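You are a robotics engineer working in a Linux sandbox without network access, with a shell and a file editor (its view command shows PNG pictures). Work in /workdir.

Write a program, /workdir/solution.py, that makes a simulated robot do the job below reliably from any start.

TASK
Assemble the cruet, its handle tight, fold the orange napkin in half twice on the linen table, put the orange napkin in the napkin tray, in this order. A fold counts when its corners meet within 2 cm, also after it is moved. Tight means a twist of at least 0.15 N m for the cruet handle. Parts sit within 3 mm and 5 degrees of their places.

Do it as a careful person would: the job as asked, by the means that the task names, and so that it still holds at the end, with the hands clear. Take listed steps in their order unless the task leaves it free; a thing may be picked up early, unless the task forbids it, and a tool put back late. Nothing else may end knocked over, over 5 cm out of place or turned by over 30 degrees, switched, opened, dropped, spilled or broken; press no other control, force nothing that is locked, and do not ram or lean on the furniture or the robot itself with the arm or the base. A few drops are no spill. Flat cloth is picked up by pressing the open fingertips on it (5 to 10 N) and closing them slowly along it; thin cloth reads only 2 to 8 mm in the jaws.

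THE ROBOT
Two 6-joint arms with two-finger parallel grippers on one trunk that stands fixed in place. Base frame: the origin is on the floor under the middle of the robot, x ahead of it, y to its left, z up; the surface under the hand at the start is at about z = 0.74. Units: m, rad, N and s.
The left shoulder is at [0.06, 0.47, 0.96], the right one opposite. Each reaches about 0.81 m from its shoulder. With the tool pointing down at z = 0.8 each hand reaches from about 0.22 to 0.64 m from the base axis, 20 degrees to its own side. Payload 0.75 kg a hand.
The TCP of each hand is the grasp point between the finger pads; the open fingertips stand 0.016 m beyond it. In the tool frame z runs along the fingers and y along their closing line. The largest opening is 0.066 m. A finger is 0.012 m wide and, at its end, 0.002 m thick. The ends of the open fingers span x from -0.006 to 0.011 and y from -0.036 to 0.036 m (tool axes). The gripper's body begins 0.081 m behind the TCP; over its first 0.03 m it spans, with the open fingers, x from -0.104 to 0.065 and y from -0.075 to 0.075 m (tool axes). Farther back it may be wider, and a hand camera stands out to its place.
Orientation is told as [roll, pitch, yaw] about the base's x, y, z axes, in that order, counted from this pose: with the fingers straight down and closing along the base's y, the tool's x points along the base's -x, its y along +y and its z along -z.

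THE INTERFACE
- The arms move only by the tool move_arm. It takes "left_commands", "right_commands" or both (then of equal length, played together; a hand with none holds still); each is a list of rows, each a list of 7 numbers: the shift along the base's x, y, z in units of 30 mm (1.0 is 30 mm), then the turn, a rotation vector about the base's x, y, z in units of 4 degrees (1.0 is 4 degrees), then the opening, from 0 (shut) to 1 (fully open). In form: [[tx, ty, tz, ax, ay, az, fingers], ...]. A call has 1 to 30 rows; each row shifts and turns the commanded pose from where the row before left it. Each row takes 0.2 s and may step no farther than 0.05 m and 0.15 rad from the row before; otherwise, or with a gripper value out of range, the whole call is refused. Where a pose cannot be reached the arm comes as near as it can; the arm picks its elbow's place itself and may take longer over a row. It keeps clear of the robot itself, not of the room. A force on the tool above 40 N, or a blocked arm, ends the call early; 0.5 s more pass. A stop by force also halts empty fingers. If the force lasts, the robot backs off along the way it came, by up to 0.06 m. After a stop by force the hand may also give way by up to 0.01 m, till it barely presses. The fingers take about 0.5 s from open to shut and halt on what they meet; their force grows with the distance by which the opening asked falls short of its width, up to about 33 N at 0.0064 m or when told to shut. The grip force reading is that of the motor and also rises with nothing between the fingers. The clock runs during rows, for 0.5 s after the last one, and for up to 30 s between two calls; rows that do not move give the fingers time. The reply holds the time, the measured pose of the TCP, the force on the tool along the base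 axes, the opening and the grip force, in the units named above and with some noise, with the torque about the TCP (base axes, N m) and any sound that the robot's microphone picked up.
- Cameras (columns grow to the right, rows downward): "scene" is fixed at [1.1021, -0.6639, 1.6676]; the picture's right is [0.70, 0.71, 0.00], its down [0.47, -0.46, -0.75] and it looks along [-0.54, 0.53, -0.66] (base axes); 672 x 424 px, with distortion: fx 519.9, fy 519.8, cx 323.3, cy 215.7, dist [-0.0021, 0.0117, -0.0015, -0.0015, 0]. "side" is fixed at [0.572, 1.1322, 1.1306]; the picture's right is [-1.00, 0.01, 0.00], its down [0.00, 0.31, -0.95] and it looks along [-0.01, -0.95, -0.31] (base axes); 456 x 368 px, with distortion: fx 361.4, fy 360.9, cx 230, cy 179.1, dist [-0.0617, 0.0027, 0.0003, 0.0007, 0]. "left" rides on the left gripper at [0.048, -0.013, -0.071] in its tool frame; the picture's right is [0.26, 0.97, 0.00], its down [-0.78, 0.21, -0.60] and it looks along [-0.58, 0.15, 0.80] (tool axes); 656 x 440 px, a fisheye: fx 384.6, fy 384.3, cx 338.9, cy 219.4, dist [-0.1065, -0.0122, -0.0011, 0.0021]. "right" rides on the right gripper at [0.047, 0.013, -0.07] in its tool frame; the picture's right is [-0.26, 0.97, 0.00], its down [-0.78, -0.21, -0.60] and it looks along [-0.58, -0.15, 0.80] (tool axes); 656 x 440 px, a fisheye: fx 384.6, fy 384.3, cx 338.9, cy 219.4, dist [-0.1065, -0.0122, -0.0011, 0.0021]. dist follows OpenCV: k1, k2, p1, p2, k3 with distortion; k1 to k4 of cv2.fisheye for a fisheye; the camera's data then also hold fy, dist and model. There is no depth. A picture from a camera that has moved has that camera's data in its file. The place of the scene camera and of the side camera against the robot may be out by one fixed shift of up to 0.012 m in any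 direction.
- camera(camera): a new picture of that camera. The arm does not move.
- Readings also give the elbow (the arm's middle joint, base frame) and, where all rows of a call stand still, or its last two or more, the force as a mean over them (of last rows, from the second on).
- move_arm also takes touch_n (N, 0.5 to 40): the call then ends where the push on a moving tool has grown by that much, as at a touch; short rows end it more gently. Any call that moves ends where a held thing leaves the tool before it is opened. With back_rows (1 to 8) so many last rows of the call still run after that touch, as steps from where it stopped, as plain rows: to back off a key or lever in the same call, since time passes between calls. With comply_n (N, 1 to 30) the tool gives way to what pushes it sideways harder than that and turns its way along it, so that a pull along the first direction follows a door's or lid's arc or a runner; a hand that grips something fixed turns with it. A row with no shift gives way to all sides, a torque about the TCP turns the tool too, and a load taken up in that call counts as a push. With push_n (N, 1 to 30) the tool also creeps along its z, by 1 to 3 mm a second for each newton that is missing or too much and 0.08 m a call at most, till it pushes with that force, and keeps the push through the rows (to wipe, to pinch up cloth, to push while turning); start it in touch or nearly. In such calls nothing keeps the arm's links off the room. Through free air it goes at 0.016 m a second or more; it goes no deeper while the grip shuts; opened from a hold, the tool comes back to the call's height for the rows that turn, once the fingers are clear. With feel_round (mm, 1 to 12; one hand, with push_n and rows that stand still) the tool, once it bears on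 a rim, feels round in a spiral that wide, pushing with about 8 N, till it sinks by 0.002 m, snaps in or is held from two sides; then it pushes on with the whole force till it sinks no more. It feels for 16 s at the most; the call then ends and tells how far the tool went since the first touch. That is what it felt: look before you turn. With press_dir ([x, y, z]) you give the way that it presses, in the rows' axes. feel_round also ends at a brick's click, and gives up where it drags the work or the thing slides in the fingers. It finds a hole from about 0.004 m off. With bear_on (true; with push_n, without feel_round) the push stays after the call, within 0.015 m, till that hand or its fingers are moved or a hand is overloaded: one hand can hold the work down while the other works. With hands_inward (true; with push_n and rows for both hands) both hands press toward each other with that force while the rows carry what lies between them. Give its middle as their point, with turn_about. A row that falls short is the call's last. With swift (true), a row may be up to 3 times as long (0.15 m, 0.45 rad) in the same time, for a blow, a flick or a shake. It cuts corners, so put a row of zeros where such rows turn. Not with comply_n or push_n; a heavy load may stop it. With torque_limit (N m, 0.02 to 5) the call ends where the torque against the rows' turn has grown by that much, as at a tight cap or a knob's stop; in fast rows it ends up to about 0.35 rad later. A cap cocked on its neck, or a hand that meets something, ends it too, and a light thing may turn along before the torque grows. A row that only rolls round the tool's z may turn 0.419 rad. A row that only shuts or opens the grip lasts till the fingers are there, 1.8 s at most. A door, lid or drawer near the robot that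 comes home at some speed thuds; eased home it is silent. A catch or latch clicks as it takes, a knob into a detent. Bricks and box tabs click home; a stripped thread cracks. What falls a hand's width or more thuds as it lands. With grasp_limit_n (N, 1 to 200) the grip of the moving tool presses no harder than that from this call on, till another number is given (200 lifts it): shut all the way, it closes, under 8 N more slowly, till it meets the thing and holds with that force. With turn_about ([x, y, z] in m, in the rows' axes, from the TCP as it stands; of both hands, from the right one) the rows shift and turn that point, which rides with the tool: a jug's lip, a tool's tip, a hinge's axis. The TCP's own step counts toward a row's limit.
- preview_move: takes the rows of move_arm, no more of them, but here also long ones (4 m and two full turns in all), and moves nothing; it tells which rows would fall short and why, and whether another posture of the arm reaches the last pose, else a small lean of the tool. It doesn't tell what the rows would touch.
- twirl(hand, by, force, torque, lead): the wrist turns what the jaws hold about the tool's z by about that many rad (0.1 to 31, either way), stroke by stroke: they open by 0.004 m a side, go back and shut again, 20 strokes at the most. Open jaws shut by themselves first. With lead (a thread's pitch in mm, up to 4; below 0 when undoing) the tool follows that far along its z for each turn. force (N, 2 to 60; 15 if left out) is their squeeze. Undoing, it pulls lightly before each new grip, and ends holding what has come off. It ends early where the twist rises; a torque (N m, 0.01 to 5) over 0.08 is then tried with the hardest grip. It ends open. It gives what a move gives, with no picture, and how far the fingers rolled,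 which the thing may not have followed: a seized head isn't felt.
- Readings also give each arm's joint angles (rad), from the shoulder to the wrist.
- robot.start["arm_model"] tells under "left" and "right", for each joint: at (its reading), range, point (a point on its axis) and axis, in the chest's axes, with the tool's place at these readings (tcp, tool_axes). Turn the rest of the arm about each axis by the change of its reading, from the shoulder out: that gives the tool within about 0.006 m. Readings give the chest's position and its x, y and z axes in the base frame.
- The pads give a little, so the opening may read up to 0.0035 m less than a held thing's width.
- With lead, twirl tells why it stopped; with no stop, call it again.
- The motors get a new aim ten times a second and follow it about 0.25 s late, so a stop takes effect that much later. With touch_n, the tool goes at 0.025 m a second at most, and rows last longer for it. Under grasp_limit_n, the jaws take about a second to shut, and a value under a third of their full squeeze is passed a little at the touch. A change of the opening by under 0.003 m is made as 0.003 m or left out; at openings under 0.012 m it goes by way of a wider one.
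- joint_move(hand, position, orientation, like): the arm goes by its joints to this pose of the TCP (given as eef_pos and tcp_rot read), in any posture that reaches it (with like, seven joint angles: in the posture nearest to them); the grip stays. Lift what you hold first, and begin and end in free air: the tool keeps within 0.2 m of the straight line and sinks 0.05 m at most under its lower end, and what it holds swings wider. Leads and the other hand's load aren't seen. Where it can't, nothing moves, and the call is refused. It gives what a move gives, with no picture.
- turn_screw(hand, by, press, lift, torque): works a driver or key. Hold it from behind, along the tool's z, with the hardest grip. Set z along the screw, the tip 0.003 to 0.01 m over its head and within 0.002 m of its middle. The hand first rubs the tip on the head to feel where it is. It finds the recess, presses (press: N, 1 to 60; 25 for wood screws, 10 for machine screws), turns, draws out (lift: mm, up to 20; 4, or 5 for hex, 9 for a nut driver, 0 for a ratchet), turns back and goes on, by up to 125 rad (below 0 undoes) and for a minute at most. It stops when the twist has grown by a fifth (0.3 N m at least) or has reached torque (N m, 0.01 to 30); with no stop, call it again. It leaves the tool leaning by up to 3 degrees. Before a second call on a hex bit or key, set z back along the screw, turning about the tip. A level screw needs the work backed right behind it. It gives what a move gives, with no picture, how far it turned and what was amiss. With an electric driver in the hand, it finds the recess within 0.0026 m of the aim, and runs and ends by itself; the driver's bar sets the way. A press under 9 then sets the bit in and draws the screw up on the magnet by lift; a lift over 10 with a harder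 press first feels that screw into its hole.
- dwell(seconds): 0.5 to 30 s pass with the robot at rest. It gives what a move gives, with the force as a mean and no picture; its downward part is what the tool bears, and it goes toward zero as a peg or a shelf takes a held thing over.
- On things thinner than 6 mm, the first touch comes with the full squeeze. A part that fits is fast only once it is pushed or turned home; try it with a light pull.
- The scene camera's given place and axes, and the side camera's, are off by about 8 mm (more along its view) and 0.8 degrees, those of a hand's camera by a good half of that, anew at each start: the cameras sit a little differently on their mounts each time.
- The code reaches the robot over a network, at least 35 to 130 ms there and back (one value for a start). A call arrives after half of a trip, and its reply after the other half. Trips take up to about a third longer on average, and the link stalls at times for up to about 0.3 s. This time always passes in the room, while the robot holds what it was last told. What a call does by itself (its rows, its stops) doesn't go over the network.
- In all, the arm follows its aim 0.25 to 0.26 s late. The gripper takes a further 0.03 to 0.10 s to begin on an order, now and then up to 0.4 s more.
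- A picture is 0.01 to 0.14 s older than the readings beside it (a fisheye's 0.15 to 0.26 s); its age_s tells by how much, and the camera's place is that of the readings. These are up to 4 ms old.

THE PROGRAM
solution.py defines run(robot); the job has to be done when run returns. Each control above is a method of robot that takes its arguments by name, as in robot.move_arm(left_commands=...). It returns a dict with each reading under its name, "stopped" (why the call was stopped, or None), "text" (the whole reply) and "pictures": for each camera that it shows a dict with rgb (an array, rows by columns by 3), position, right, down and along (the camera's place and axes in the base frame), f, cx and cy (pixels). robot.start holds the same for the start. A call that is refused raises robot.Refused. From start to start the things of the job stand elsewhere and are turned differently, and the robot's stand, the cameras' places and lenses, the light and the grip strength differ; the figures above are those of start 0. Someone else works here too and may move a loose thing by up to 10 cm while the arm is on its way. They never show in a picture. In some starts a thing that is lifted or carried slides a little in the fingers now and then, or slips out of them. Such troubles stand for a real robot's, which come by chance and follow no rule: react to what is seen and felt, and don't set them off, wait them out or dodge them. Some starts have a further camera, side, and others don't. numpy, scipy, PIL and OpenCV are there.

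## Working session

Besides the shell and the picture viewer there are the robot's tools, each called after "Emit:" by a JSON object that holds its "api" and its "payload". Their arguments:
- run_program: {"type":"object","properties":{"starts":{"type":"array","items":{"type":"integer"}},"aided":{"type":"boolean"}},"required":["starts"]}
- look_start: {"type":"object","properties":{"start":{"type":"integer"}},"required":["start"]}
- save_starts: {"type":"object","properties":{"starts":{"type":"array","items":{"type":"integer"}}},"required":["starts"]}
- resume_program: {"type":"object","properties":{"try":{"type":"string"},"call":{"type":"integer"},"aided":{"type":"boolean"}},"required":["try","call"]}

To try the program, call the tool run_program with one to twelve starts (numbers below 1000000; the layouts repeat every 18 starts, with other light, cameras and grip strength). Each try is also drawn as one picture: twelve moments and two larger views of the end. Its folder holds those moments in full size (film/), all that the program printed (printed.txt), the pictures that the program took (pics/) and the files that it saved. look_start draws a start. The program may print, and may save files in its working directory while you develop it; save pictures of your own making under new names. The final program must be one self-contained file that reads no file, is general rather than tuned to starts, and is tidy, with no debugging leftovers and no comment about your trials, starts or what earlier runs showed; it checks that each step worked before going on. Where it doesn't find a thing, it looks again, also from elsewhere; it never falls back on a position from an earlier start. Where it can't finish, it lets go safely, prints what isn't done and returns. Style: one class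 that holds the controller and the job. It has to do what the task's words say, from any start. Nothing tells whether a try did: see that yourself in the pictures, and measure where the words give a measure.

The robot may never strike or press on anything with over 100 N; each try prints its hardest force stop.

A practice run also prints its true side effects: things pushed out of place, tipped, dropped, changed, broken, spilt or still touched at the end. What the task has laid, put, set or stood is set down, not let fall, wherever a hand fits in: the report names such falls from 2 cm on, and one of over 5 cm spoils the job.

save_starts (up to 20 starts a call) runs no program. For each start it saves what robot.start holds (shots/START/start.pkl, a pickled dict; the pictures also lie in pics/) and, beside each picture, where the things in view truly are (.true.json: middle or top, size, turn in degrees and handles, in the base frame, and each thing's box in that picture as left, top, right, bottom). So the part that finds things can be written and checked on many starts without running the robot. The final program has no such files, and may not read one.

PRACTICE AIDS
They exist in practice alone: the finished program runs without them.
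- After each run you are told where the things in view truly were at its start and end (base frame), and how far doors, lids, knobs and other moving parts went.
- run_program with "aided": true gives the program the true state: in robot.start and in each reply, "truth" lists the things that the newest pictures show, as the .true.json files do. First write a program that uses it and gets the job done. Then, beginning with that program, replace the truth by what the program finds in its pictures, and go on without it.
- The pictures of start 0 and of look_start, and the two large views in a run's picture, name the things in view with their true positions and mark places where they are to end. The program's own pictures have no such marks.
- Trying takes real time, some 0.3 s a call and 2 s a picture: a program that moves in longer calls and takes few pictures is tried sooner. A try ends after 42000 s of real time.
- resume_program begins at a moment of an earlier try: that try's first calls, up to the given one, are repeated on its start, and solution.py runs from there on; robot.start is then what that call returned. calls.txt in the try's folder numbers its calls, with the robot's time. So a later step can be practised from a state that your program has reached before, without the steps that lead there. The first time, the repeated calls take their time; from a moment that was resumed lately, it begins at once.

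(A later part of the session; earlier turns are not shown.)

```bash
cd /workdir; ls; cat solution.py | tail -20; cat dev/mc.py
```

```text
__pycache__
build.sh
dev
free.pkl
job.py
mont.py
pics
rep.sh
runs
shots
solution.py
src
start0
tmp
import sys; sys.path[:0]=['/workdir/dev']
from mc import *
def run(robot): preshift(); go(M3(robot))
"""prop the crease mid-strip"""
from n4 import *
class Stop(Exception): pass
def sided(side,*a,**k): s=under(*a,**k); s.side=side; return s
def sd(hand,style): return getattr(style,'side',SIDE[hand])
class M(N4):
    whole=False; D=.16; IN=.012; OUT=0.; H=.06; TILT=.5; PY=.022; PS=1.3; PH=.065
    CR=sided(-1,(.65,.5),(.5,0),opening=.055,pitch=.66,grip=(.024,.024),spin=np.pi)
    PA=under((.79,.5),(.6,0),gap=.038,height=.006,grip=(.022,.024),swivel=.65)
    def assemble_cruet(j):
        if j.whole: super().assemble_cruet()
    def spade_pose(self, hand, corner, style, ahead, aside, height=0.006, progress=1.0, swivel=0.0):
        side, (slant, roll) = sd(hand,style), [np.interp(progress, (0, 1), angles) for angles in (style.slants, style.rolls)]
        tool = pitched(hand, corner.yaw - side * (slant + swivel), style.pitch - swivel / 8, 0.0, style.spin - side * roll)
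        tips = off(corner, ahead, -side * aside, height) + (style.opening / 2 + 0.002) * upper_side(tool)
        return tips - tool @ TIPS, tool
    def margin(self, hand, corner, style):
        (ahead, aside), outward = style.grip, np.arange(0, 0.045, 0.001)
        line = np.array([[off(corner, ahead + 0.01, sd(hand,style) * (out - aside), 0.007) for out in outward]])
        votes = cloth_votes(self.look(hand), line)[0]
        return outward[votes > 0].max(initial=0 if (votes < 0).any() else aside + 0.009)
    def grip_corner(self, hand, corner, style):
        for _ in range(5):
            excess = self.margin(hand, corner, style) - style.grip[1]
            shift = 0.0 if -0.0125 < excess < 0.0055 else excess
            if shift:
                corner.origin = off(corner, 0, sd(hand,style) * shift)
                self.move({hand: self.spade_pose(hand, corner, style, *style.grip)}, step=0.005)
            if shift <= 0:
                break
        self.grips[hand] = Record(margin=style.grip[1] + excess - shift, spin=style.spin)
        self.shut_on_lower_finger(hand, corner, style)
    def hover(self, hand, corner, style, height):
        spot = off(corner, 0, sd(hand,style) * (height - 0.05), height)
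        self.move({hand: self.holding(hand, spot, pitched(hand, corner.yaw, 0.15, style.lean, style.spin))}, step=0.035)
    def find_corner(self, hand, corner, style):
        side, self.arms[hand].opening = sd(hand,style), OPENING
        self.hover(hand, corner, style, 0.06)
        seen = job.fit_edges([self.look(hand)], corner, [(0.06, 0), (0, 0), (0, -0.04 * side)][::side], 0.05, 0.5)
        if not seen:
            raise Missed("a corner of the napkin is not where it should be")
        return seen.origin
    def take_corner(self, hand, corner, style, raised_points):
        for closeness, raised in zip((1.0, 0.85), raised_points):
            place = self.find_corner(hand, corner, style)
            corner = Record(origin=place, yaw=heading(raised - place) + sd(hand,style) * np.pi / 2)
            self.check_hold(set(HANDS) - {hand})
            self.slip_under(hand, corner, style, norm((raised - place)[:2]) - closeness * style.gap)
            self.grip_corner(hand, corner, style)
            if self.holds_cloth(hand):
                return corner
            self.lift_off([hand])
        raise Missed("a corner of the napkin could not be gripped")
    def slip_under(self, hand, corner, style, entry):
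        self.arms[hand].opening = style.opening
        goals = [{hand: self.spade_pose(hand, corner, style, *point)} for point in (
            (-0.02, entry - 0.008, 0.035, 0), (-0.022, entry, style.height, 0), (0.018, entry, style.height, 0),
            (0.018, max(entry - 0.04, style.grip[1]), 0.006, 0.67), style.grip)]
        self.move(*goals[:2])
        if self.stage and hand=='right': self.S('pre'+hand[0]); self.pics(*HANDS)
        self.move(*goals[2:], step=0.01)
    def take_pair(j,fold,pair):
        j.f2=Record(origin=off(pair,0,.177),yaw=pair.yaw); j.S('flat'); j.tag='nip'
        side=Record(origin=fold.origin,yaw=fold.yaw-np.pi/2)
        j.nip('right',off(side,j.IN,j.D),side.yaw+np.pi); j.tag='lift'
        tool=turn(-j.TILT*bearing(side.yaw))@pointing_down(side.yaw+np.pi)
        j.move({'right':j.holding('right',off(side,j.IN-j.OUT,j.D,j.H),tool)},step=.015); j.tag='K'
        c=j.take_corner('left',Record(origin=off(side,-.008,.028),yaw=side.yaw),j.CR,repeat(off(side,-j.OUT,j.D)))
        j.grips['left'].margin=.024; j.tag='letgo'
        j.move({'right':j.holding('right',off(side,j.IN,j.D,.02),tool)},step=.015); j.let_go(['right']); j.S('free'); j.args=fold,pair; j.save('free')
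    def take_fold(j,fold,pair):
        j.tag='prop'; tool=pitched('left',fold.yaw-j.PS,.7,0,np.pi+.1)
        j.hover('right',pair,j.PA,.08)
        j.move({'left':j.holding('left',off(fold,.024,-j.PY,j.PH),tool)},step=.01); j.S('prop'); j.tag='P'
        j.take_corner('right',pair,j.PA,repeat(off(fold,.004,-j.PY))); j.S('both')
    def second_fold(j):
        super().second_fold()
        if not j.whole: j.top_view(); raise Stop
    def set_down(j):
        if j.stage and not j.whole: print('FAIL',sys.exc_info()[1]); raise Stop
        super().set_down()
class M2(M):
    D=.135; FW=.02; PS=1.57; PP=.8; PX=.026; PY=.045; PH=.058; KX=.02; KY=.035
    CR=sided(-1,(.75,.42),(.55,0),opening=.055,pitch=.68,grip=(.026,.024),spin=np.pi)
    PA=under((.7,.5),(.8,0),gap=.012,height=.006,grip=(.022,.024),swivel=.65)
    def take_pair(j,fold,pair):
        j.f2=Record(origin=off(pair,0,.177),yaw=pair.yaw); j.S('flat'); j.tag='nip'
        side=Record(origin=fold.origin,yaw=fold.yaw-np.pi/2)
        for inset in (.012,.018):
            try: j.nip('right',off(side,inset,j.D),side.yaw+np.pi); break
            except Missed: print('FAIL nip'); j.lift_off(['right'])
        j.tag='lift'
        tool=turn(-j.TILT*bearing(side.yaw))@pointing_down(side.yaw+np.pi)
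        j.move({'right':j.holding('right',off(side,j.IN-j.OUT,j.D+j.FW,j.H),tool)},step=.015); j.tag='K'
        c=j.take_corner('left',Record(origin=off(side,-.03,.015+j.FW),yaw=side.yaw-.15),j.CR,repeat(off(side,-j.OUT,j.D+j.FW)))
        print('%% K',i(rel(fold,c.origin)[:2]))
        j.grips['left'].margin=.024; j.args=fold,pair; j.save('K')
    def take_fold(j,fold,pair):
        j.tag='letgo'; at=lambda x,z:j.tips_at('right',off(fold,x,-.015,z),pointing_down(fold.yaw+np.pi/2))
        j.move({'right':at(j.D+j.FW,.02)},step=.015); j.set_opening(['right'],.06); j.tag='pin'
        j.move({'right':at(j.D+j.FW+.01,.045)},step=.015); j.arms['right'].opening=.015
        j.move({'right':at(j.D+j.FW+.05,.045)},{'right':at(j.D+j.FW+.05,.02)},step=.015)
        j.press('right',at(j.D+j.FW+.05,.014)); j.S('pin'); j.tag='pull'
        tool=pitched('left',fold.yaw-1.15,.7,0,np.pi)
        for x in j.KX+np.arange(.016,-.025,-.008):
            j.move({'left':j.holding('left',off(fold,x,-j.KY,.012),tool)},step=.01,rest=2); lag=rel(fold,j.tips('left'))[0]-x
            if lag>.004: break
        print('%% pulled',i(x),i(lag))
        j.lift_off(['right']); j.S('free'); j.tag='prop'
        j.hover('right',pair,j.PA,.08); top=off(fold,max(x+lag,j.PX-.01)+.01,-j.PY,j.PH)
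        j.move({'left':j.holding('left',top,pitched('left',fold.yaw-j.PS,j.PP,0,np.pi))},step=.01); j.S('prop'); j.tag='P'
        j.take_corner('right',pair,j.PA,repeat(top-.02*bearing(fold.yaw))); j.S('both')
def preshift():
    job.FOLDED_HEM.origin[:2]=.445,-.118; job.FOLDED_HEM.yaw=1.02; job.HALVED.yaw=1.02-np.pi/2
class M3(M):
    D=.165; OUT=-.008; H=.056; PS=1.45; PP=.8; PX=.02; PY=.044; PH=.058
    CR=sided(-1,(.7,.45),(.5,0),opening=.055,pitch=.7,grip=(.026,.021),spin=np.pi)
    PA=under((.78,.5),(.8,0),gap=.008,height=.006,grip=(.022,.024),swivel=.65)
    def take_pair(j,fold,pair):
        j.f2=Record(origin=off(pair,0,.177),yaw=pair.yaw); j.S('flat'); j.tag='nip'
        side=Record(origin=fold.origin,yaw=fold.yaw-np.pi/2)
        for inset in (.012,.018):
            try: j.nip('right',off(side,inset,j.D),side.yaw+np.pi); break
            except Missed: print('FAIL nip'); j.lift_off(['right'])
        j.tag='lift'
        tool=turn(-j.TILT*bearing(side.yaw))@pointing_down(side.yaw+np.pi)
        j.move({'right':j.holding('right',off(side,j.IN-j.OUT,j.D,j.H),tool)},step=.015); j.tag='K'
        c=j.take_corner('left',Record(origin=off(side,-.025,.03),yaw=side.yaw+.15),j.CR,repeat(off(side,-j.OUT,j.D)))
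        print('%% K',i(rel(fold,c.origin)[:2]))
        j.grips['left'].margin=.024; fold.origin=c.origin; fold.yaw-=.14; pair.origin=off(fold,0,-.17); pair.yaw=fold.yaw; j.args=fold,pair; j.save('K')
    def take_fold(j,fold,pair):
        j.tag='letgo'; j.let_go(['right']); j.S('free'); j.tag='prop'
        j.hover('right',pair,j.PA,.08); top=off(fold,j.PX,-j.PY,j.PH)
        j.move({'left':j.holding('left',top,pitched('left',fold.yaw-j.PS,j.PP,0,np.pi))},step=.01); j.S('prop'); j.tag='P'
        j.take_corner('right',pair,j.PA,repeat(top-.02*bearing(fold.yaw))); j.S('both')
def go(j):
    try: j.run()
    except Stop: pass
```

```bash
cd /workdir; cat src/70_napkin.py; cat src/10_head.py
```

```text
    # ---- Taking hold of cloth ----

    def press(self, hand, pose):
        """Go down from a pose until the fingertips press with about 7 N; returns the place that they are kept from."""
        self.settle(hand, pose, TIPS, 0.0015)
        level, depth = self.tips(hand)[2], 0.012
        for _ in range(4):
            self.lower(hand, depth, step=0.004)
            level -= depth
            depth = 0.0045 - (self.tips(hand)[2] - level)
            if depth < 0.0008:
                break
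        return at_height(self.tips(hand), level)

    def outward(self, hand, place):
        return bearing(heading(place - self.arms[hand].true.points[0]))

    def shut(self, hand, poses, openings):
        """Shut the fingers slowly on the napkin while the hand goes through poses."""
        self.taken[hand] = poses[-1]
        if self.follow({hand: poses}, rest=5, openings=openings):
            self.set_opening([hand], 0, rows=6)
            self.reset_aim(hand)

    def pinch(self, hand, poses, openings, give=0.0):
        """Press the fingertips down from the first pose and shut them slowly, along the others."""
        (place, tool), self.arms[hand].opening = poses[0], openings[0]
        self.move({hand: (place + 0.06 * UP, tool)})
        self.check_unmoved([hand])
        self.move({hand: (place + 0.005 * UP, tool)}, step=0.02)
        shift = self.press(hand, poses[0]) - place - tool @ TIPS + give - 0.003 * self.outward(hand, place)
        self.shut(hand, [(place + shift, tool) for place, tool in poses], openings)
        self.check_hold([hand])

    def nip(self, hand, spot, yaw):
        """Pinch up a pleat that runs along yaw."""
        self.pinch(hand, [self.tips_at(hand, spot + 0.009 * UP, pointing_down(yaw))] * 7, np.linspace(0.044, 0, 7))

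    def scoop(self, hand, spot, yaw, tilts):
        """Take up an edge on the left of yaw: one finger rests on a spot while the other sweeps the edge up to it."""
        openings = np.linspace(0.064, 0, 9)
        poses = [self.tips_at(hand, off(Record(origin=spot, yaw=yaw), 0, opening / 2, 0.01),
                              turn(-tilt * bearing(yaw)) @ pointing_down(yaw))
                 for opening, tilt in zip(openings, np.linspace(*tilts, 9))]
        self.pinch(hand, poses, openings, 0.003 * bearing(yaw - np.pi / 2))

    def spade_pose(self, hand, corner, style, ahead, aside, height=0.006, progress=1.0, swivel=0.0):
        """The pose with one finger slanting above the other, the lower one's tip ahead and inboard of a corner."""
        side, (slant, roll) = SIDE[hand], [np.interp(progress, (0, 1), angles) for angles in (style.slants, style.rolls)]
        tool = pitched(hand, corner.yaw - side * (slant + swivel), style.pitch - swivel / 8, 0.0, style.spin - side * roll)
        tips = off(corner, ahead, -side * aside, height) + (style.opening / 2 + 0.002) * upper_side(tool)
        return tips - tool @ TIPS, tool

    def slip_under(self, hand, corner, style, entry):
        """Slip the lower finger under a raised edge, so far from its corner, and slide it to where it is to grip."""
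        self.arms[hand].opening = style.opening
        goals = [{hand: self.spade_pose(hand, corner, style, *point)} for point in (
            (-0.02, entry - 0.008, 0.035, 0), (-0.022, entry, style.height, 0), (0.018, entry, style.height, 0),
            (0.018, max(entry - 0.04, style.grip[1]), 0.006, 0.67), style.grip)]
        self.move(*goals[:2])
        self.move(*goals[2:], step=0.01)

    def margin(self, hand, corner, style):
        """How far the cloth reaches outward from the lower finger; somewhat too far if its edge is out of sight."""
        (ahead, aside), outward = style.grip, np.arange(0, 0.045, 0.001)
        line = np.array([[off(corner, ahead + 0.01, SIDE[hand] * (out - aside), 0.007) for out in outward]])
        votes = cloth_votes(self.look(hand), line)[0]
        return outward[votes > 0].max(initial=0 if (votes < 0).any() else aside + 0.009)

    def grip_corner(self, hand, corner, style):
        """Shift along the edge that lies on the lower finger until its corner is where it should be, and grip."""
        for _ in range(5):
            excess = self.margin(hand, corner, style) - style.grip[1]
            shift = 0.0 if -0.0125 < excess < 0.0055 else excess
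            if shift:
                corner.origin = off(corner, 0, SIDE[hand] * shift)
                self.move({hand: self.spade_pose(hand, corner, style, *style.grip)}, step=0.005)
            if shift <= 0:
                break
        self.grips[hand] = Record(margin=style.grip[1] + excess - shift, spin=style.spin)
        self.shut_on_lower_finger(hand, corner, style)

    def shut_on_lower_finger(self, hand, corner, style):
        place, tool = self.spade_pose(hand, corner, style, *style.grip, swivel=style.swivel)
        if style.swivel:
            self.move({hand: (place, tool)}, step=0.01)
        openings = np.linspace(style.opening, 0, 7)
        self.shut(hand, [(place + (opening - style.opening) / 2 * upper_side(tool), tool) for opening in openings], openings)

    def hover(self, hand, corner, style, height):
        spot = off(corner, 0, SIDE[hand] * (height - 0.05), height)
        self.move({hand: self.holding(hand, spot, pitched(hand, corner.yaw, 0.15, style.lean, style.spin))}, step=0.035)

    def find_corner(self, hand, corner, style):
        """The place of a corner, seen from close above."""
        side, self.arms[hand].opening = SIDE[hand], OPENING
        self.hover(hand, corner, style, 0.06)
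        seen = fit_edges([self.look(hand)], corner, [(0.06, 0), (0, 0), (0, -0.04 * side)][::side], 0.05, 0.5)
        if not seen:
            raise Missed("a corner of the napkin is not where it should be")
        return seen.origin

    def take_corner(self, hand, corner, style, raised_points):
        """Grip a corner flat, by way of the point of its hem that the other hand raises for each try."""
        for closeness, raised in zip((1.0, 0.85), raised_points):
            place = self.find_corner(hand, corner, style)
            corner = Record(origin=place, yaw=heading(raised - place) + SIDE[hand] * np.pi / 2)
            self.check_hold(set(HANDS) - {hand})
            self.slip_under(hand, corner, style, norm((raised - place)[:2]) - closeness * style.gap)
            self.grip_corner(hand, corner, style)
            if self.holds_cloth(hand):
                return corner
            self.lift_off([hand])
        raise Missed("a corner of the napkin could not be gripped")

    def holding(self, hand, spot, tool, way=None):
        """The pose with the fingertips at a spot, leaning that way, or from the shoulder, as far as it takes to reach."""
        axis = np.cross(self.outward(hand, spot) if way is None else way, UP)
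        poses = [(spot - leaning @ TIPS, leaning) for leaning in (turn(lean * axis) @ tool for lean in np.arange(0, 1.1, 0.03))]
        return next((pose for pose in poses if self.reaches(hand, pose)), poses[-1])

    def holds_cloth(self, hand):
        return 0.0008 < self.width(hand) < 0.014

    def check_hold(self, hands):
        if not all(map(self.holds_cloth, hands)):
            raise Missed("the napkin is not in the fingers")

    def drop_flaps(self, poses, way, width):
        """Open the hands with the fingers on the cloth's side at rest, so that the held corners fall flat that way."""
        openings = np.linspace(0, width, 5)
        paths = {}
        for hand, (place, tool) in poses.items():
            aside = at_height(tool[:, 1] * np.sign(tool[:, 1] @ way), abs(tool[2, 1]))
            paths[hand] = [self.holding(hand, place + tool @ TIPS + opening / 2 * aside, tool) for opening in openings]
        self.follow(paths, rest=3, openings=openings)
        self.lift_off(poses, 0.004 * way)

    def lift_off(self, hands, shift=0.0):
        self.move(*[{hand: self.holding(hand, self.tips(hand) + shift + rise * UP, self.pose(hand)[1]) for hand in hands}
                    for rise in (0.005, 0.08)], step=0.015)

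    def let_go(self, hands):
        self.set_opening(hands, 0.06)
        self.lift_off(hands)

    def set_down(self):
        """Take what the hands hold of the napkin back to where they took it, let it go and draw the hands out."""
        poses = {hand: (place + 0.025 * UP, tool) for hand, (place, tool) in self.taken.items()
                 if self.arms[hand].opening == 0 and self.holds_cloth(hand)}
        for hand in set(HANDS) - set(poses):
            self.draw_out(hand)
        if poses:
            self.move(poses, step=0.015)
            self.set_opening(poses, 0.055)
        for hand in poses:
            self.draw_out(hand)

    def draw_out(self, hand):
        self.lift_off([hand], -0.045 * at_height(self.pose(hand)[1][:, 2], 0))

    # ---- Folding the napkin ----

    def slide_napkin(self, hem):
        """Draw the open napkin by its leading half until its near hem lies where both hands can slip under it."""
        def at(hand, frame, height):
            spot = off(frame, 0.255 if shift[0] > -0.015 else 0.06, 0.135 * SIDE[hand], height)
            return self.tips_at(hand, spot, pointing_down(heading(self.outward(hand, spot))))

        shift, spin = OPEN_HEM.origin - hem.origin, OPEN_HEM.yaw - hem.yaw
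        self.set_opening(HANDS, 0.015, rows=1)
        self.move({hand: at(hand, hem, 0.07) for hand in HANDS})
        self.check_unmoved(HANDS)
        self.move({hand: at(hand, hem, 0.02) for hand in HANDS})
        frames = [Record(origin=hem.origin + t * shift, yaw=hem.yaw + t * spin) for t in np.linspace(0, 1, 20)]
        levels = {hand: self.press(hand, at(hand, hem, 0.01))[2] - TABLE_Z for hand in HANDS}
        self.follow({hand: [at(hand, frame, levels[hand]) for frame in frames] for hand in HANDS}, push_n=4)
        self.lift_off(HANDS)

    def take_hem(self, hem):
        """Take the near hem by its corners: each hand in turn raises it for the other."""
        self.nip("left", off(hem, 0.012), hem.yaw)
        tool = turn(-0.65 * bearing(hem.yaw)) @ pointing_down(hem.yaw - 0.25)
        self.move({"left": self.holding("left", off(hem, 0.02, 0, 0.06), tool)}, step=0.015)
        corner = Record(origin=off(hem, -0.015, -0.135), yaw=hem.yaw - 0.1)
        self.take_corner("right", corner, UNDER_PLEAT, repeat(off(hem, 0.008)))
        self.let_go(["left"])
        corner = Record(origin=off(hem, -0.035, 0.12), yaw=hem.yaw + 0.14)
        self.hover("left", corner, UNDER_CORNER, 0.1)
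        self.take_corner("left", corner, UNDER_CORNER, self.raise_corner(hem))

    def raise_corner(self, hem):
        """Hold the right corner up so that the hem hangs taut from it, farther out each time."""
        for aside in (0.147, 0.175):
            spot = off(hem, 0.04, self.grips["right"].margin - aside, 0.16)
            self.move({"right": self.holding("right", spot, pitched("right", 0.3, -0.1, 0.3))})
            yield spot - 0.022 * bearing(hem.yaw)

    def off_centre(self):
        """How far left of the held hem's middle the middle between the hands is."""
        return (self.grips["right"].margin - self.grips["left"].margin) / 2

    def hem_poses(self, hem, ahead, height, pitch=0.0, lean=0.28):
        """Poses that hold the hem by its corners, ahead of the line on which it is to lie."""
        return {hand: self.holding(hand, off(hem, ahead, self.off_centre() + SIDE[hand] * self.span / 2, height),
                                   pitched(hand, hem.yaw, pitch, lean, grip.spin), bearing(hem.yaw) if pitch < 0 else None)
                for hand, grip in self.grips.items()}

    def lower_hem(self, hem, by_corners=True):
        """The hem that lies on the table under the hands, found by its corners or else by its line alone."""
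        views = [self.look(camera) for camera in ("scene", *HANDS)]
        if by_corners:
            return fit_edges(views, hem, [(0.04, HALF), (0, HALF), (0, -HALF), (0.04, -HALF)], 0.03, 0.12) or hem
        line = fit_edges(views, hem, [(0, HALF - 0.02), (0, 0.02 - HALF)], 0.03, 0.08) or hem
        return Record(origin=off(hem, (line.origin - hem.origin) @ bearing(line.yaw)), yaw=line.yaw)

    def stretch(self, hem, length, *point):
        """Part the hands until the edge between them holds them back."""
        for self.span in length - sum(grip.margin for grip in self.grips.values()) + np.arange(-0.012, 0.05, 0.007):
            self.move(self.hem_poses(hem, *point), step=0.018, rest=2)
            lag = self.span - norm(self.tips("left") - self.tips("right"))
            if lag > 0.005:
                break
        self.span -= lag - 0.002
        self.check_hold(HANDS)

    def hang(self):
        """Lift the napkin over the place where it is to lie."""
        self.stretch(OPEN_HEM, 2 * HALF, 0.05, 0.13)
        self.move(self.hem_poses(OPEN_HEM, 0.09, 0.35), self.hem_poses(FOLDED_HEM, -0.02, 0.35), step=0.02, rest=10)

    def lay_leg(self, hem, leg):
        """Lead the held hem along a leg that is aimed at the lower hem; returns the last poses."""
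        aim = Record(origin=off(hem, *HEM_AIM[:2]), yaw=hem.yaw + HEM_AIM[2])
        path = [self.hem_poses(aim, *point) for point in leg]
        self.move(*path, step=0.012)
        self.check_hold(HANDS)
        return path[-1]

    def lay_folded(self):
        """Lay the lower half of the hanging napkin down and bring the upper half back, anew if that drags it along."""
        hem = Record(origin=off(FOLDED_HEM, 0.003, -0.008), yaw=FOLDED_HEM.yaw + 0.015)
        self.lay_leg(hem, LAYING_OUT)
        hem = self.lower_hem(hem, by_corners=False)
        for leg in (LAYING_BACK, LAYING_ANEW, LAYING_ANEW):
            self.lay_leg(hem, leg)
            before = self.lower_hem(hem)
            poses = self.lay_leg(before, LAYING_DOWN)
            limit = Record(origin=off(before, -0.014), yaw=before.yaw)
            hem = self.lower_hem(limit)
            if all((off(hem, 0, left) - limit.origin) @ bearing(limit.yaw) > -0.001 for left in (-HALF, HALF)):
                break
        self.drop_flaps(poses, -bearing(before.yaw), 0.04)

    def take_pair(self, fold, pair):
        """The left hand scoops up the fold and raises the strip's end for the right to grip its two open corners."""
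        fold.origin = self.find_corner("left", fold, UNDER_PAIR)
        self.scoop("left", off(fold, 0.017, -0.034), fold.yaw, next(self.bites))
        top, tool = off(fold, 0.023, -0.05, 0.058), turn(-0.8 * bearing(fold.yaw)) @ pointing_down(fold.yaw)
        self.move({"left": self.holding("left", top, tool)}, step=0.015)
        self.check_lifted("left", off(fold, 0.012, -0.04), off(fold, 0.012, -0.075))
        pair.origin = self.take_corner("right", pair, UNDER_FOLD, repeat(top - 0.02 * bearing(fold.yaw))).origin

    def take_fold(self, fold, pair):
        """The left hand lets the fold go and grips its corner flat, by way of the hem that the right now raises."""
        tool = pitched("right", pair.yaw + UNDER_FOLD.slants[1] + UNDER_FOLD.swivel, 0.7, 0.0, -0.1)
        poses = {"left": self.holding("left", off(fold, 0.015, -0.055, 0.04), self.pose("left")[1])}
        self.move({"right": self.holding("right", off(pair, *UNDER_FOLD.grip, 0.02), tool), **poses}, step=0.01)
        self.drop_flaps(poses, bearing(fold.yaw + np.pi / 2), 0.05)
        fold = Record(origin=off(fold, -0.015, -0.01), yaw=fold.yaw)
        self.hover("left", fold, UNDER_PAIR, 0.08)
        self.move({"right": self.holding("right", off(pair, 0.024, 0.046, 0.06), tool)}, step=0.01)
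        self.check_lifted("right", off(pair, 0.025, 0.015), off(pair, 0.025, 0.045))
        self.take_corner("left", fold, UNDER_PAIR, repeat(off(pair, 0.004, 0.046)))

    def far_end(self, end, radius):
        """The strip's end that lies on the table, found by its two free corners."""
        half = STRIP / 2
        views, pair = [self.look(camera) for camera in ("scene", *HANDS)], Record(origin=off(end, 0, -half), yaw=end.yaw)
        pair = fit_edges(views, pair, [(-0.08, 0), (0, 0), (0, 0.16)], radius, 4 * radius) or pair
        return Record(origin=off(pair, END_AIM[0], END_AIM[1] - self.span / 2), yaw=pair.yaw + 0.01)

    def flip_end(self):
        """Draw the strip within reach by its near end and turn that end over onto the far one."""
        end = FAR_END
        self.stretch(end, STRIP, -0.17, 0.09, 0.2, 0.42)
        if self.span > STRIP - 0.022:
            raise Missed("the napkin's layers have parted")
        for leg, radius in zip(FLIPPING, (0.0, 0.07, 0.03)):
            self.check_hold(HANDS)
            end = self.far_end(end, radius) if radius else end
            self.move(*[self.hem_poses(end, *point, 0.42) for point in leg], step=0.012)
        self.drop_flaps(self.hem_poses(end, *FLIPPING[-1][-1], 0.42), bearing(end.yaw), 0.04)

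    def near_hem(self):
        napkin = self.find_napkin(SPREAD)
        return Record(origin=napkin.corners[:2].mean(0), yaw=heading(napkin.corners[0] - napkin.corners[1]) - np.pi / 2)

    def first_fold(self):
        hem = self.near_hem()
        for slack in (0.015, 0.03):
            if norm(hem.origin - OPEN_HEM.origin) > slack or abs(hem.yaw - OPEN_HEM.yaw) > 3.5 * slack:
                self.slide_napkin(hem)
                hem = self.near_hem()
        self.take_hem(hem)
        self.hang()
        self.lay_folded()
        self.find_napkin(HALVED)

    def second_fold(self):
        strip = self.find_napkin(HALVED)
        fold, pair = [Record(origin=corner, yaw=strip.yaw) for corner in strip.corners[:2]]
        self.take_pair(fold, pair)
        self.take_fold(fold, pair)
        self.flip_end()
        self.find_napkin(QUARTERED)

    # ---- Putting the napkin away ----

    def take_side(self, square):
        """Grip all layers flat at the middle of the first fold, which the right hand raises by the second."""
        spine = Record(origin=square.corners[0], yaw=square.yaw)
        side = Record(origin=off(spine, HALF), yaw=spine.yaw - np.pi / 2)
        self.scoop("right", off(spine, 0.045, -0.028), spine.yaw + np.pi / 2, (0.04, 0.08))
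        self.move({"right": self.holding("right", off(spine, 0.04, -0.035, 0.055), pitched("right", spine.yaw, 0.55, 0.4))}, step=0.01)
        self.move({"left": self.spade_pose("left", side, UNDER_SIDE, -0.08, 0.06, 0.12)}, step=0.035)
        self.slip_under("left", side, UNDER_SIDE, 0.105)
        self.move({"right": self.holding("right", off(spine, 0.04, -0.035, 0.02), pitched("right", spine.yaw, 0.55, 0.4))}, step=0.01)
        self.shut_on_lower_finger("left", side, UNDER_SIDE)
        self.check_hold(["left"])
        self.drop_flaps({"right": self.pose("right")}, -bearing(spine.yaw), 0.05)
        self.move({"right": self.holding("right", off(spine, 0, -0.25, 0.22), pointing_down(0.9))}, step=0.04)
        return side

    def lay_in_tray(self, side, tray):
        """Draw the folded napkin over the tray's rim and lay it down on the floor of the tray."""
        def at(spot, yaw, pitch):
            return {"left": self.holding("left", spot, pitched("left", yaw, pitch, 0.0, UNDER_SIDE.spin))}

        path = [at(off(tray, ahead, 0, height), tray.yaw - np.pi, pitch) for ahead, height, pitch in CARRYING]
        self.move(at(self.tips("left") + 0.03 * UP, side.yaw, 0.7), *path, step=0.012)
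        self.drop_flaps(path[-1], bearing(tray.yaw), 0.03)

    def put_away(self):
        tray = self.find_tray()
        side = self.take_side(self.find_napkin(QUARTERED))
        again = square_rim([self.look("scene")], tray.origin)
        if again and again.merit > SURE and norm(again.origin - tray.origin) > 0.025:
            tray = again
        self.lay_in_tray(side, tray)
        inside = (self.find_napkin(QUARTERED).points - tray.origin) @ turn(UP * tray.yaw)[:, :2]
        if np.mean(np.abs(inside).max(1) < RIM / 2) < 0.95:
            raise Unfinished("the napkin is not within the tray's rim")

"""Assemble the cruet, fold the orange napkin twice and lay it in the napkin tray."""
import re
from itertools import cycle, repeat
from types import SimpleNamespace as Record

import cv2
import numpy as np
from scipy.optimize import least_squares
from scipy.spatial.transform import Rotation

HANDS = ("left", "right")
UP = np.array([0.0, 0.0, 1.0])
UPRIGHT = np.eye(3)
FINGERS_DOWN = np.diag([-1.0, 1.0, -1.0])
JOINTS = [0, 1, 3, 4, 5, 6]           # the readings that belong to real joints
OPENING = 0.066
TIP = 0.016                           # fingertips beyond the TCP
TIPS = np.array([0.0033, 0, TIP])     # their middle, in the tool frame
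TABLE_Z = 0.74
TRAY_Z = TABLE_Z + 0.004              # floor of the cruet tray
CLOTH_Z = TABLE_Z + 0.001
SIDE = {"left": 1, "right": -1}

# A joint rests off its aim by its sag and its friction; both grow with gravity's lever (m).
SAG = np.array([0.0, 0.026, 0.018, 0.063, 0.040, 0.0])
FRICTION = np.array([0.0045, 0.001, 0.0, 0.0033, 0.0024, 0.0057])
FRICTION_BY_LEVER = np.array([0.0, 0.0154, 0.028, 0.058, 0.018, 0.0])

# How far an arm may be from its model (joints, shift, base tilt, turn of its camera), and the scene camera.
ARM_DOUBT = np.r_[np.radians([1.2, 0.5, 0.5, 3, 3, 3]), [0.004] * 3, np.radians([0.3, 0.3, 0.4, 0.4, 0.4])]
SCENE_DOUBT = np.r_[[0.01] * 3, [0.012] * 3]

# How far a thing's place (3) and turn (3) may be from where it is expected.
ROUGH = [0.02, 0.02, 0.01, 0.06, 0.06, 0.2]
STANDING = [0.01, 0.01, 0.0015, 0.002, 0.002, 0.1]
FALLEN = [0.01, 0.01, 0.001, 0.015, 0.015, 0.2]
GRIPPED = [0.005, 0.001, 0.005, 0.004, 0.04, 0.001]

# Merits of a match between a shape and a picture.
LIKELY, SURE = 0.45, 0.6
NO_MATCH = Record(merit=0.0)

# Straight edges of a finger's silhouette and two convex blocks that cover it:
# tool frame, y counted outward from the pad.
FINGER_EDGES = np.array([[(15.48, 17.39, -20), (8.2, 1.69, 16)],
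                         [(7.5, 0.07, 15.86), (-1, 0.07, 15.86)],
                         [(-1.62, 0.07, 15.86), (-15.74, 3.94, -25)]]) / 1000
FINGER_BLOCKS = np.array([
    [(8.5, 0, 16), (-2, 0, 16), (8.5, 2, 16), (-2, 2, 16),
     (20, 5, -42), (20, 28, -42), (-22, 5, -42), (-22, 28, -42)],
    [(-22, 5, -42), (-22, 30, -42), (28, 6, -45), (28, 32, -45),
     (28, 7, -64), (28, 32, -64), (-32, 8, -70), (-32, 45, -70)]]) / 1000


def turned_shape(solids, circles, rims=()):
    """A thing made of upright tubes (x, y, inner r, outer r, z0, z1) with circular edges (x, y, r, z)."""
    return Record(solids=np.array(solids) / 1000, circles=np.array([*rims, *circles]) / 1000, rims=len(rims))


def cruet_part(colour, seat, height, grip_z, waist, shape, profile):
    """seat: its place on the stand; grip_z, waist: the heights at which it is gripped standing and fallen over;
    shape, profile: its edges from above and from the side."""
    return Record(colour=colour, seat=np.array(seat), height=height, grip_z=grip_z, waist=waist,
                  shape=shape, profile=profile, radius=shape.solids[0, 3])


def pot(colour, x, y, r):
    body, shoulder, cap = (0, 0, 0, r, 0, 46), (0, 0, 0, 0.9 * r, 47, 50.5), (0, 0, 0, 0.8 * r, 52, 58)
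    cap_edges = [(0, 0, 0.8 * r, 58), (0, 0, 0.8 * r, 52)]
    return cruet_part(colour, (x, y, 0.012), 0.062, 0.02, 0.025,
                      turned_shape([body, cap], cap_edges + [(0, 0, r, 46), (0, 0, r, 1.3)]),
                      turned_shape([body, shoulder, cap], cap_edges + [(0, 0, r, 0.8)]))


COLUMN = turned_shape([(0, 0, 0, 10.3, 0, 55)], [(0, 0, 10.3, 55), (0, 0, 3.1, 55), (0, 0, 10.3, 0)])
HANDLE = turned_shape([(0, 0, 0, 12.5, 20, 35.7), (0, 0, 0, 11, 0, 10.5), (0, 0, 0, 9, 36, 39)],
                      [(0, 0, 12.5, 35.7), (0, 0, 12.5, 20), (0, 0, 11, 10.5), (0, 0, 11, 0)])
HANDLE_PROFILE = turned_shape([(0, 0, 0, 12.7, 21.5, 36), (0, 0, 0, 10.8, 0, 12.3), (0, 0, 0, 4.5, 12.3, 19)],
                              [(0, 0, 12.7, 36), (0, 0, 12.7, 21.5), (0, 0, 10.8, 12.3), (0, 0, 10.8, 0)])
PARTS = {"column": cruet_part("brown", (0, 0, 0.012), 0.055, 0.02, 0.028, COLUMN, COLUMN),
         "handle": cruet_part("gold", (0, 0, 0.067), 0.041, 0.007, 0.026, HANDLE, HANDLE_PROFILE),
         "mustard": pot("gold", -0.0333, -0.0333, 23.9), "oregano": pot("green", -0.0333, 0.0333, 18.4),
         "pepper": pot("black", 0.0333, 0.0333, 20.9), "salt": pot("white", 0.0333, -0.0333, 16)}
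POTS = ("mustard", "oregano", "pepper", "salt")
RINGS = [(*PARTS[name].seat[:2] * 1000, PARTS[name].radius * 1000 + 4) for name in POTS]
RING_Z = 0.024
ROD_Z = 0.078
THREAD_Z = 0.070
CLEAR_Z = TRAY_Z + ROD_Z + 0.013      # above all of the cruet but its fitted handle
STAND_RADIUS = 0.0764
STAND = turned_shape(
    [(0, 0, 0, 76.4, 9, 12), (0, 0, 0, 2.8, 12, 76)] + [(x, y, r - 3.5, r, 12, 24) for x, y, r in RINGS],
    [(0, 0, 76.4, 12.3)] + [(x, y, r - inset, z) for x, y, r in RINGS for inset, z in ((3.5, 24), (0, 12.3), (3.5, 12))],
    [(x, y, r, 24) for x, y, r in RINGS])
BRASS = np.array([0.3, 0.7, -0.8])    # colour weights under which a ring's rim stands out

# Where a fallen part is stood up again: on the open table, with the hand tipping square to the arm.
RIGHTING = Record(origin=np.array([0.42, -0.06, CLOTH_Z]), yaw=-0.72, lean=0.87)

# Strokes that screw the handle on; for the last one the pads, which hold best, lie on its knob.
RUN_DOWN = Record(angle=4.0, step=0.135, grip_z=0.01, push=0.003, torque=0.06)
NIP_UP = Record(angle=0.6, step=0.03, grip_z=0.022, push=0.007, torque=0.22)
TIGHT = 0.15

HALF = 0.177                          # of the napkin's side
RIM, RIM_Z = 0.23, TABLE_Z + 0.03     # the napkin tray's rim

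# Where the arms reach well: the middle of the open napkin's near hem and of the folded one's, each facing
# into the cloth, and the point to which the strip's end is drawn before it is turned over.
OPEN_HEM = Record(origin=np.array([0.352, -0.01, CLOTH_Z]), yaw=0.0)
FOLDED_HEM = Record(origin=np.array([0.456, -0.1, CLOTH_Z]), yaw=0.94)
FAR_END = Record(origin=np.array([0.48, -0.05, CLOTH_Z]), yaw=-0.25)
STRIP = 0.168

# How the napkin lies after no, one and two folds.
SPREAD = Record(name="open", size=(2 * HALF, 2 * HALF), yaw=OPEN_HEM.yaw)
HALVED = Record(name="folded in half", size=(2 * HALF, HALF), yaw=FOLDED_HEM.yaw - np.pi / 2)
QUARTERED = Record(name="folded twice", size=(HALF, HALF), yaw=FAR_END.yaw)

# Cloth gives as it is laid, so a held hem is aimed this far off the lower one (ahead, left, turn), and a held end
# with its left fingers this far off the lower end's open corners.
HEM_AIM = (-0.003, 0.0, -0.013)
END_AIM = (0.008, 0.146)


def under(slants, rolls, gap=0.03, opening=0.06, height=0.005, grip=(0.025, 0.024), swivel=0.0, lean=0.0,
          pitch=0.78, spin=0.0):
    """A way to slip the lower finger under a raised hem.

    slants, rolls: of the hand against the hem, as it enters and as it grips; gap: from the raised point;
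    height: of the lower finger's tip; grip: how far from the corner's two edges; swivel: further slant for the grip;
    lean: of the hand as it looks for the corner; pitch, spin: of the tool."""
    return Record(**locals())


UNDER_PLEAT = under((0.65, 0.25), (0.5, 0.0), opening=0.055)
UNDER_CORNER = under((0.78, 0.3), (0.6, 0.0), gap=0.074, opening=OPENING, height=0.007)
UNDER_FOLD = under((0.7, 0.5), (0.8, 0.0), gap=0.008, height=0.007, grip=(0.022, 0.024), swivel=0.65)
UNDER_PAIR = under((0.79, 0.79), (0.55, 0.55), grip=(0.022, 0.024), lean=0.35, pitch=0.7, spin=np.pi)
UNDER_SIDE = under((0.28, 0.0), (0.35, 0.0), opening=0.055, grip=(0.028, 0.085), spin=np.pi)

# Tilts of the open and the shut hand with which the first fold is scooped up, in turn until both layers come.
BITES = ((0.01, 0.05), (0.035, 0.08), (-0.015, 0.025))

# Paths of the fingertips (ahead, height, pitch and the left hand's roll), with a look before each new leg.
LAYING_OUT = ((-0.02, 0.342), (0.06, 0.292), (0.16, 0.19, 0.1))
LAYING_BACK = ((0.175, 0.128, 0.2), (0.125, 0.09, 0.5), (0.065, 0.035, 0.4, 0.1))
LAYING_ANEW = ((0.1, 0.085, 0.4), (0.165, 0.16, 0.15), (0.165, 0.135, 0.2), (0.12, 0.1, 0.5), (0.065, 0.043, 0.4, 0.1))
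LAYING_DOWN = ((0.029, 0.012, 0.15),)
FLIPPING = (((-0.205, 0.17, -0.15),),
            ((-0.168, 0.158, -0.35), (-0.1, 0.092, -0.5), (-0.07, 0.06, -0.5)),
            ((-0.038, 0.022, -0.55), (-0.024, 0.006, -0.55)))
CARRYING = ((-0.17, 0.085, 0.7), (-0.06, 0.08, 0.7), (0.02, 0.05, 0.6), (0.05, 0.014, 0.3))


class Unfinished(Exception):
    """A step that could not be done."""


class Missed(Unfinished):
    """A try at the napkin that failed and may be made again."""
```

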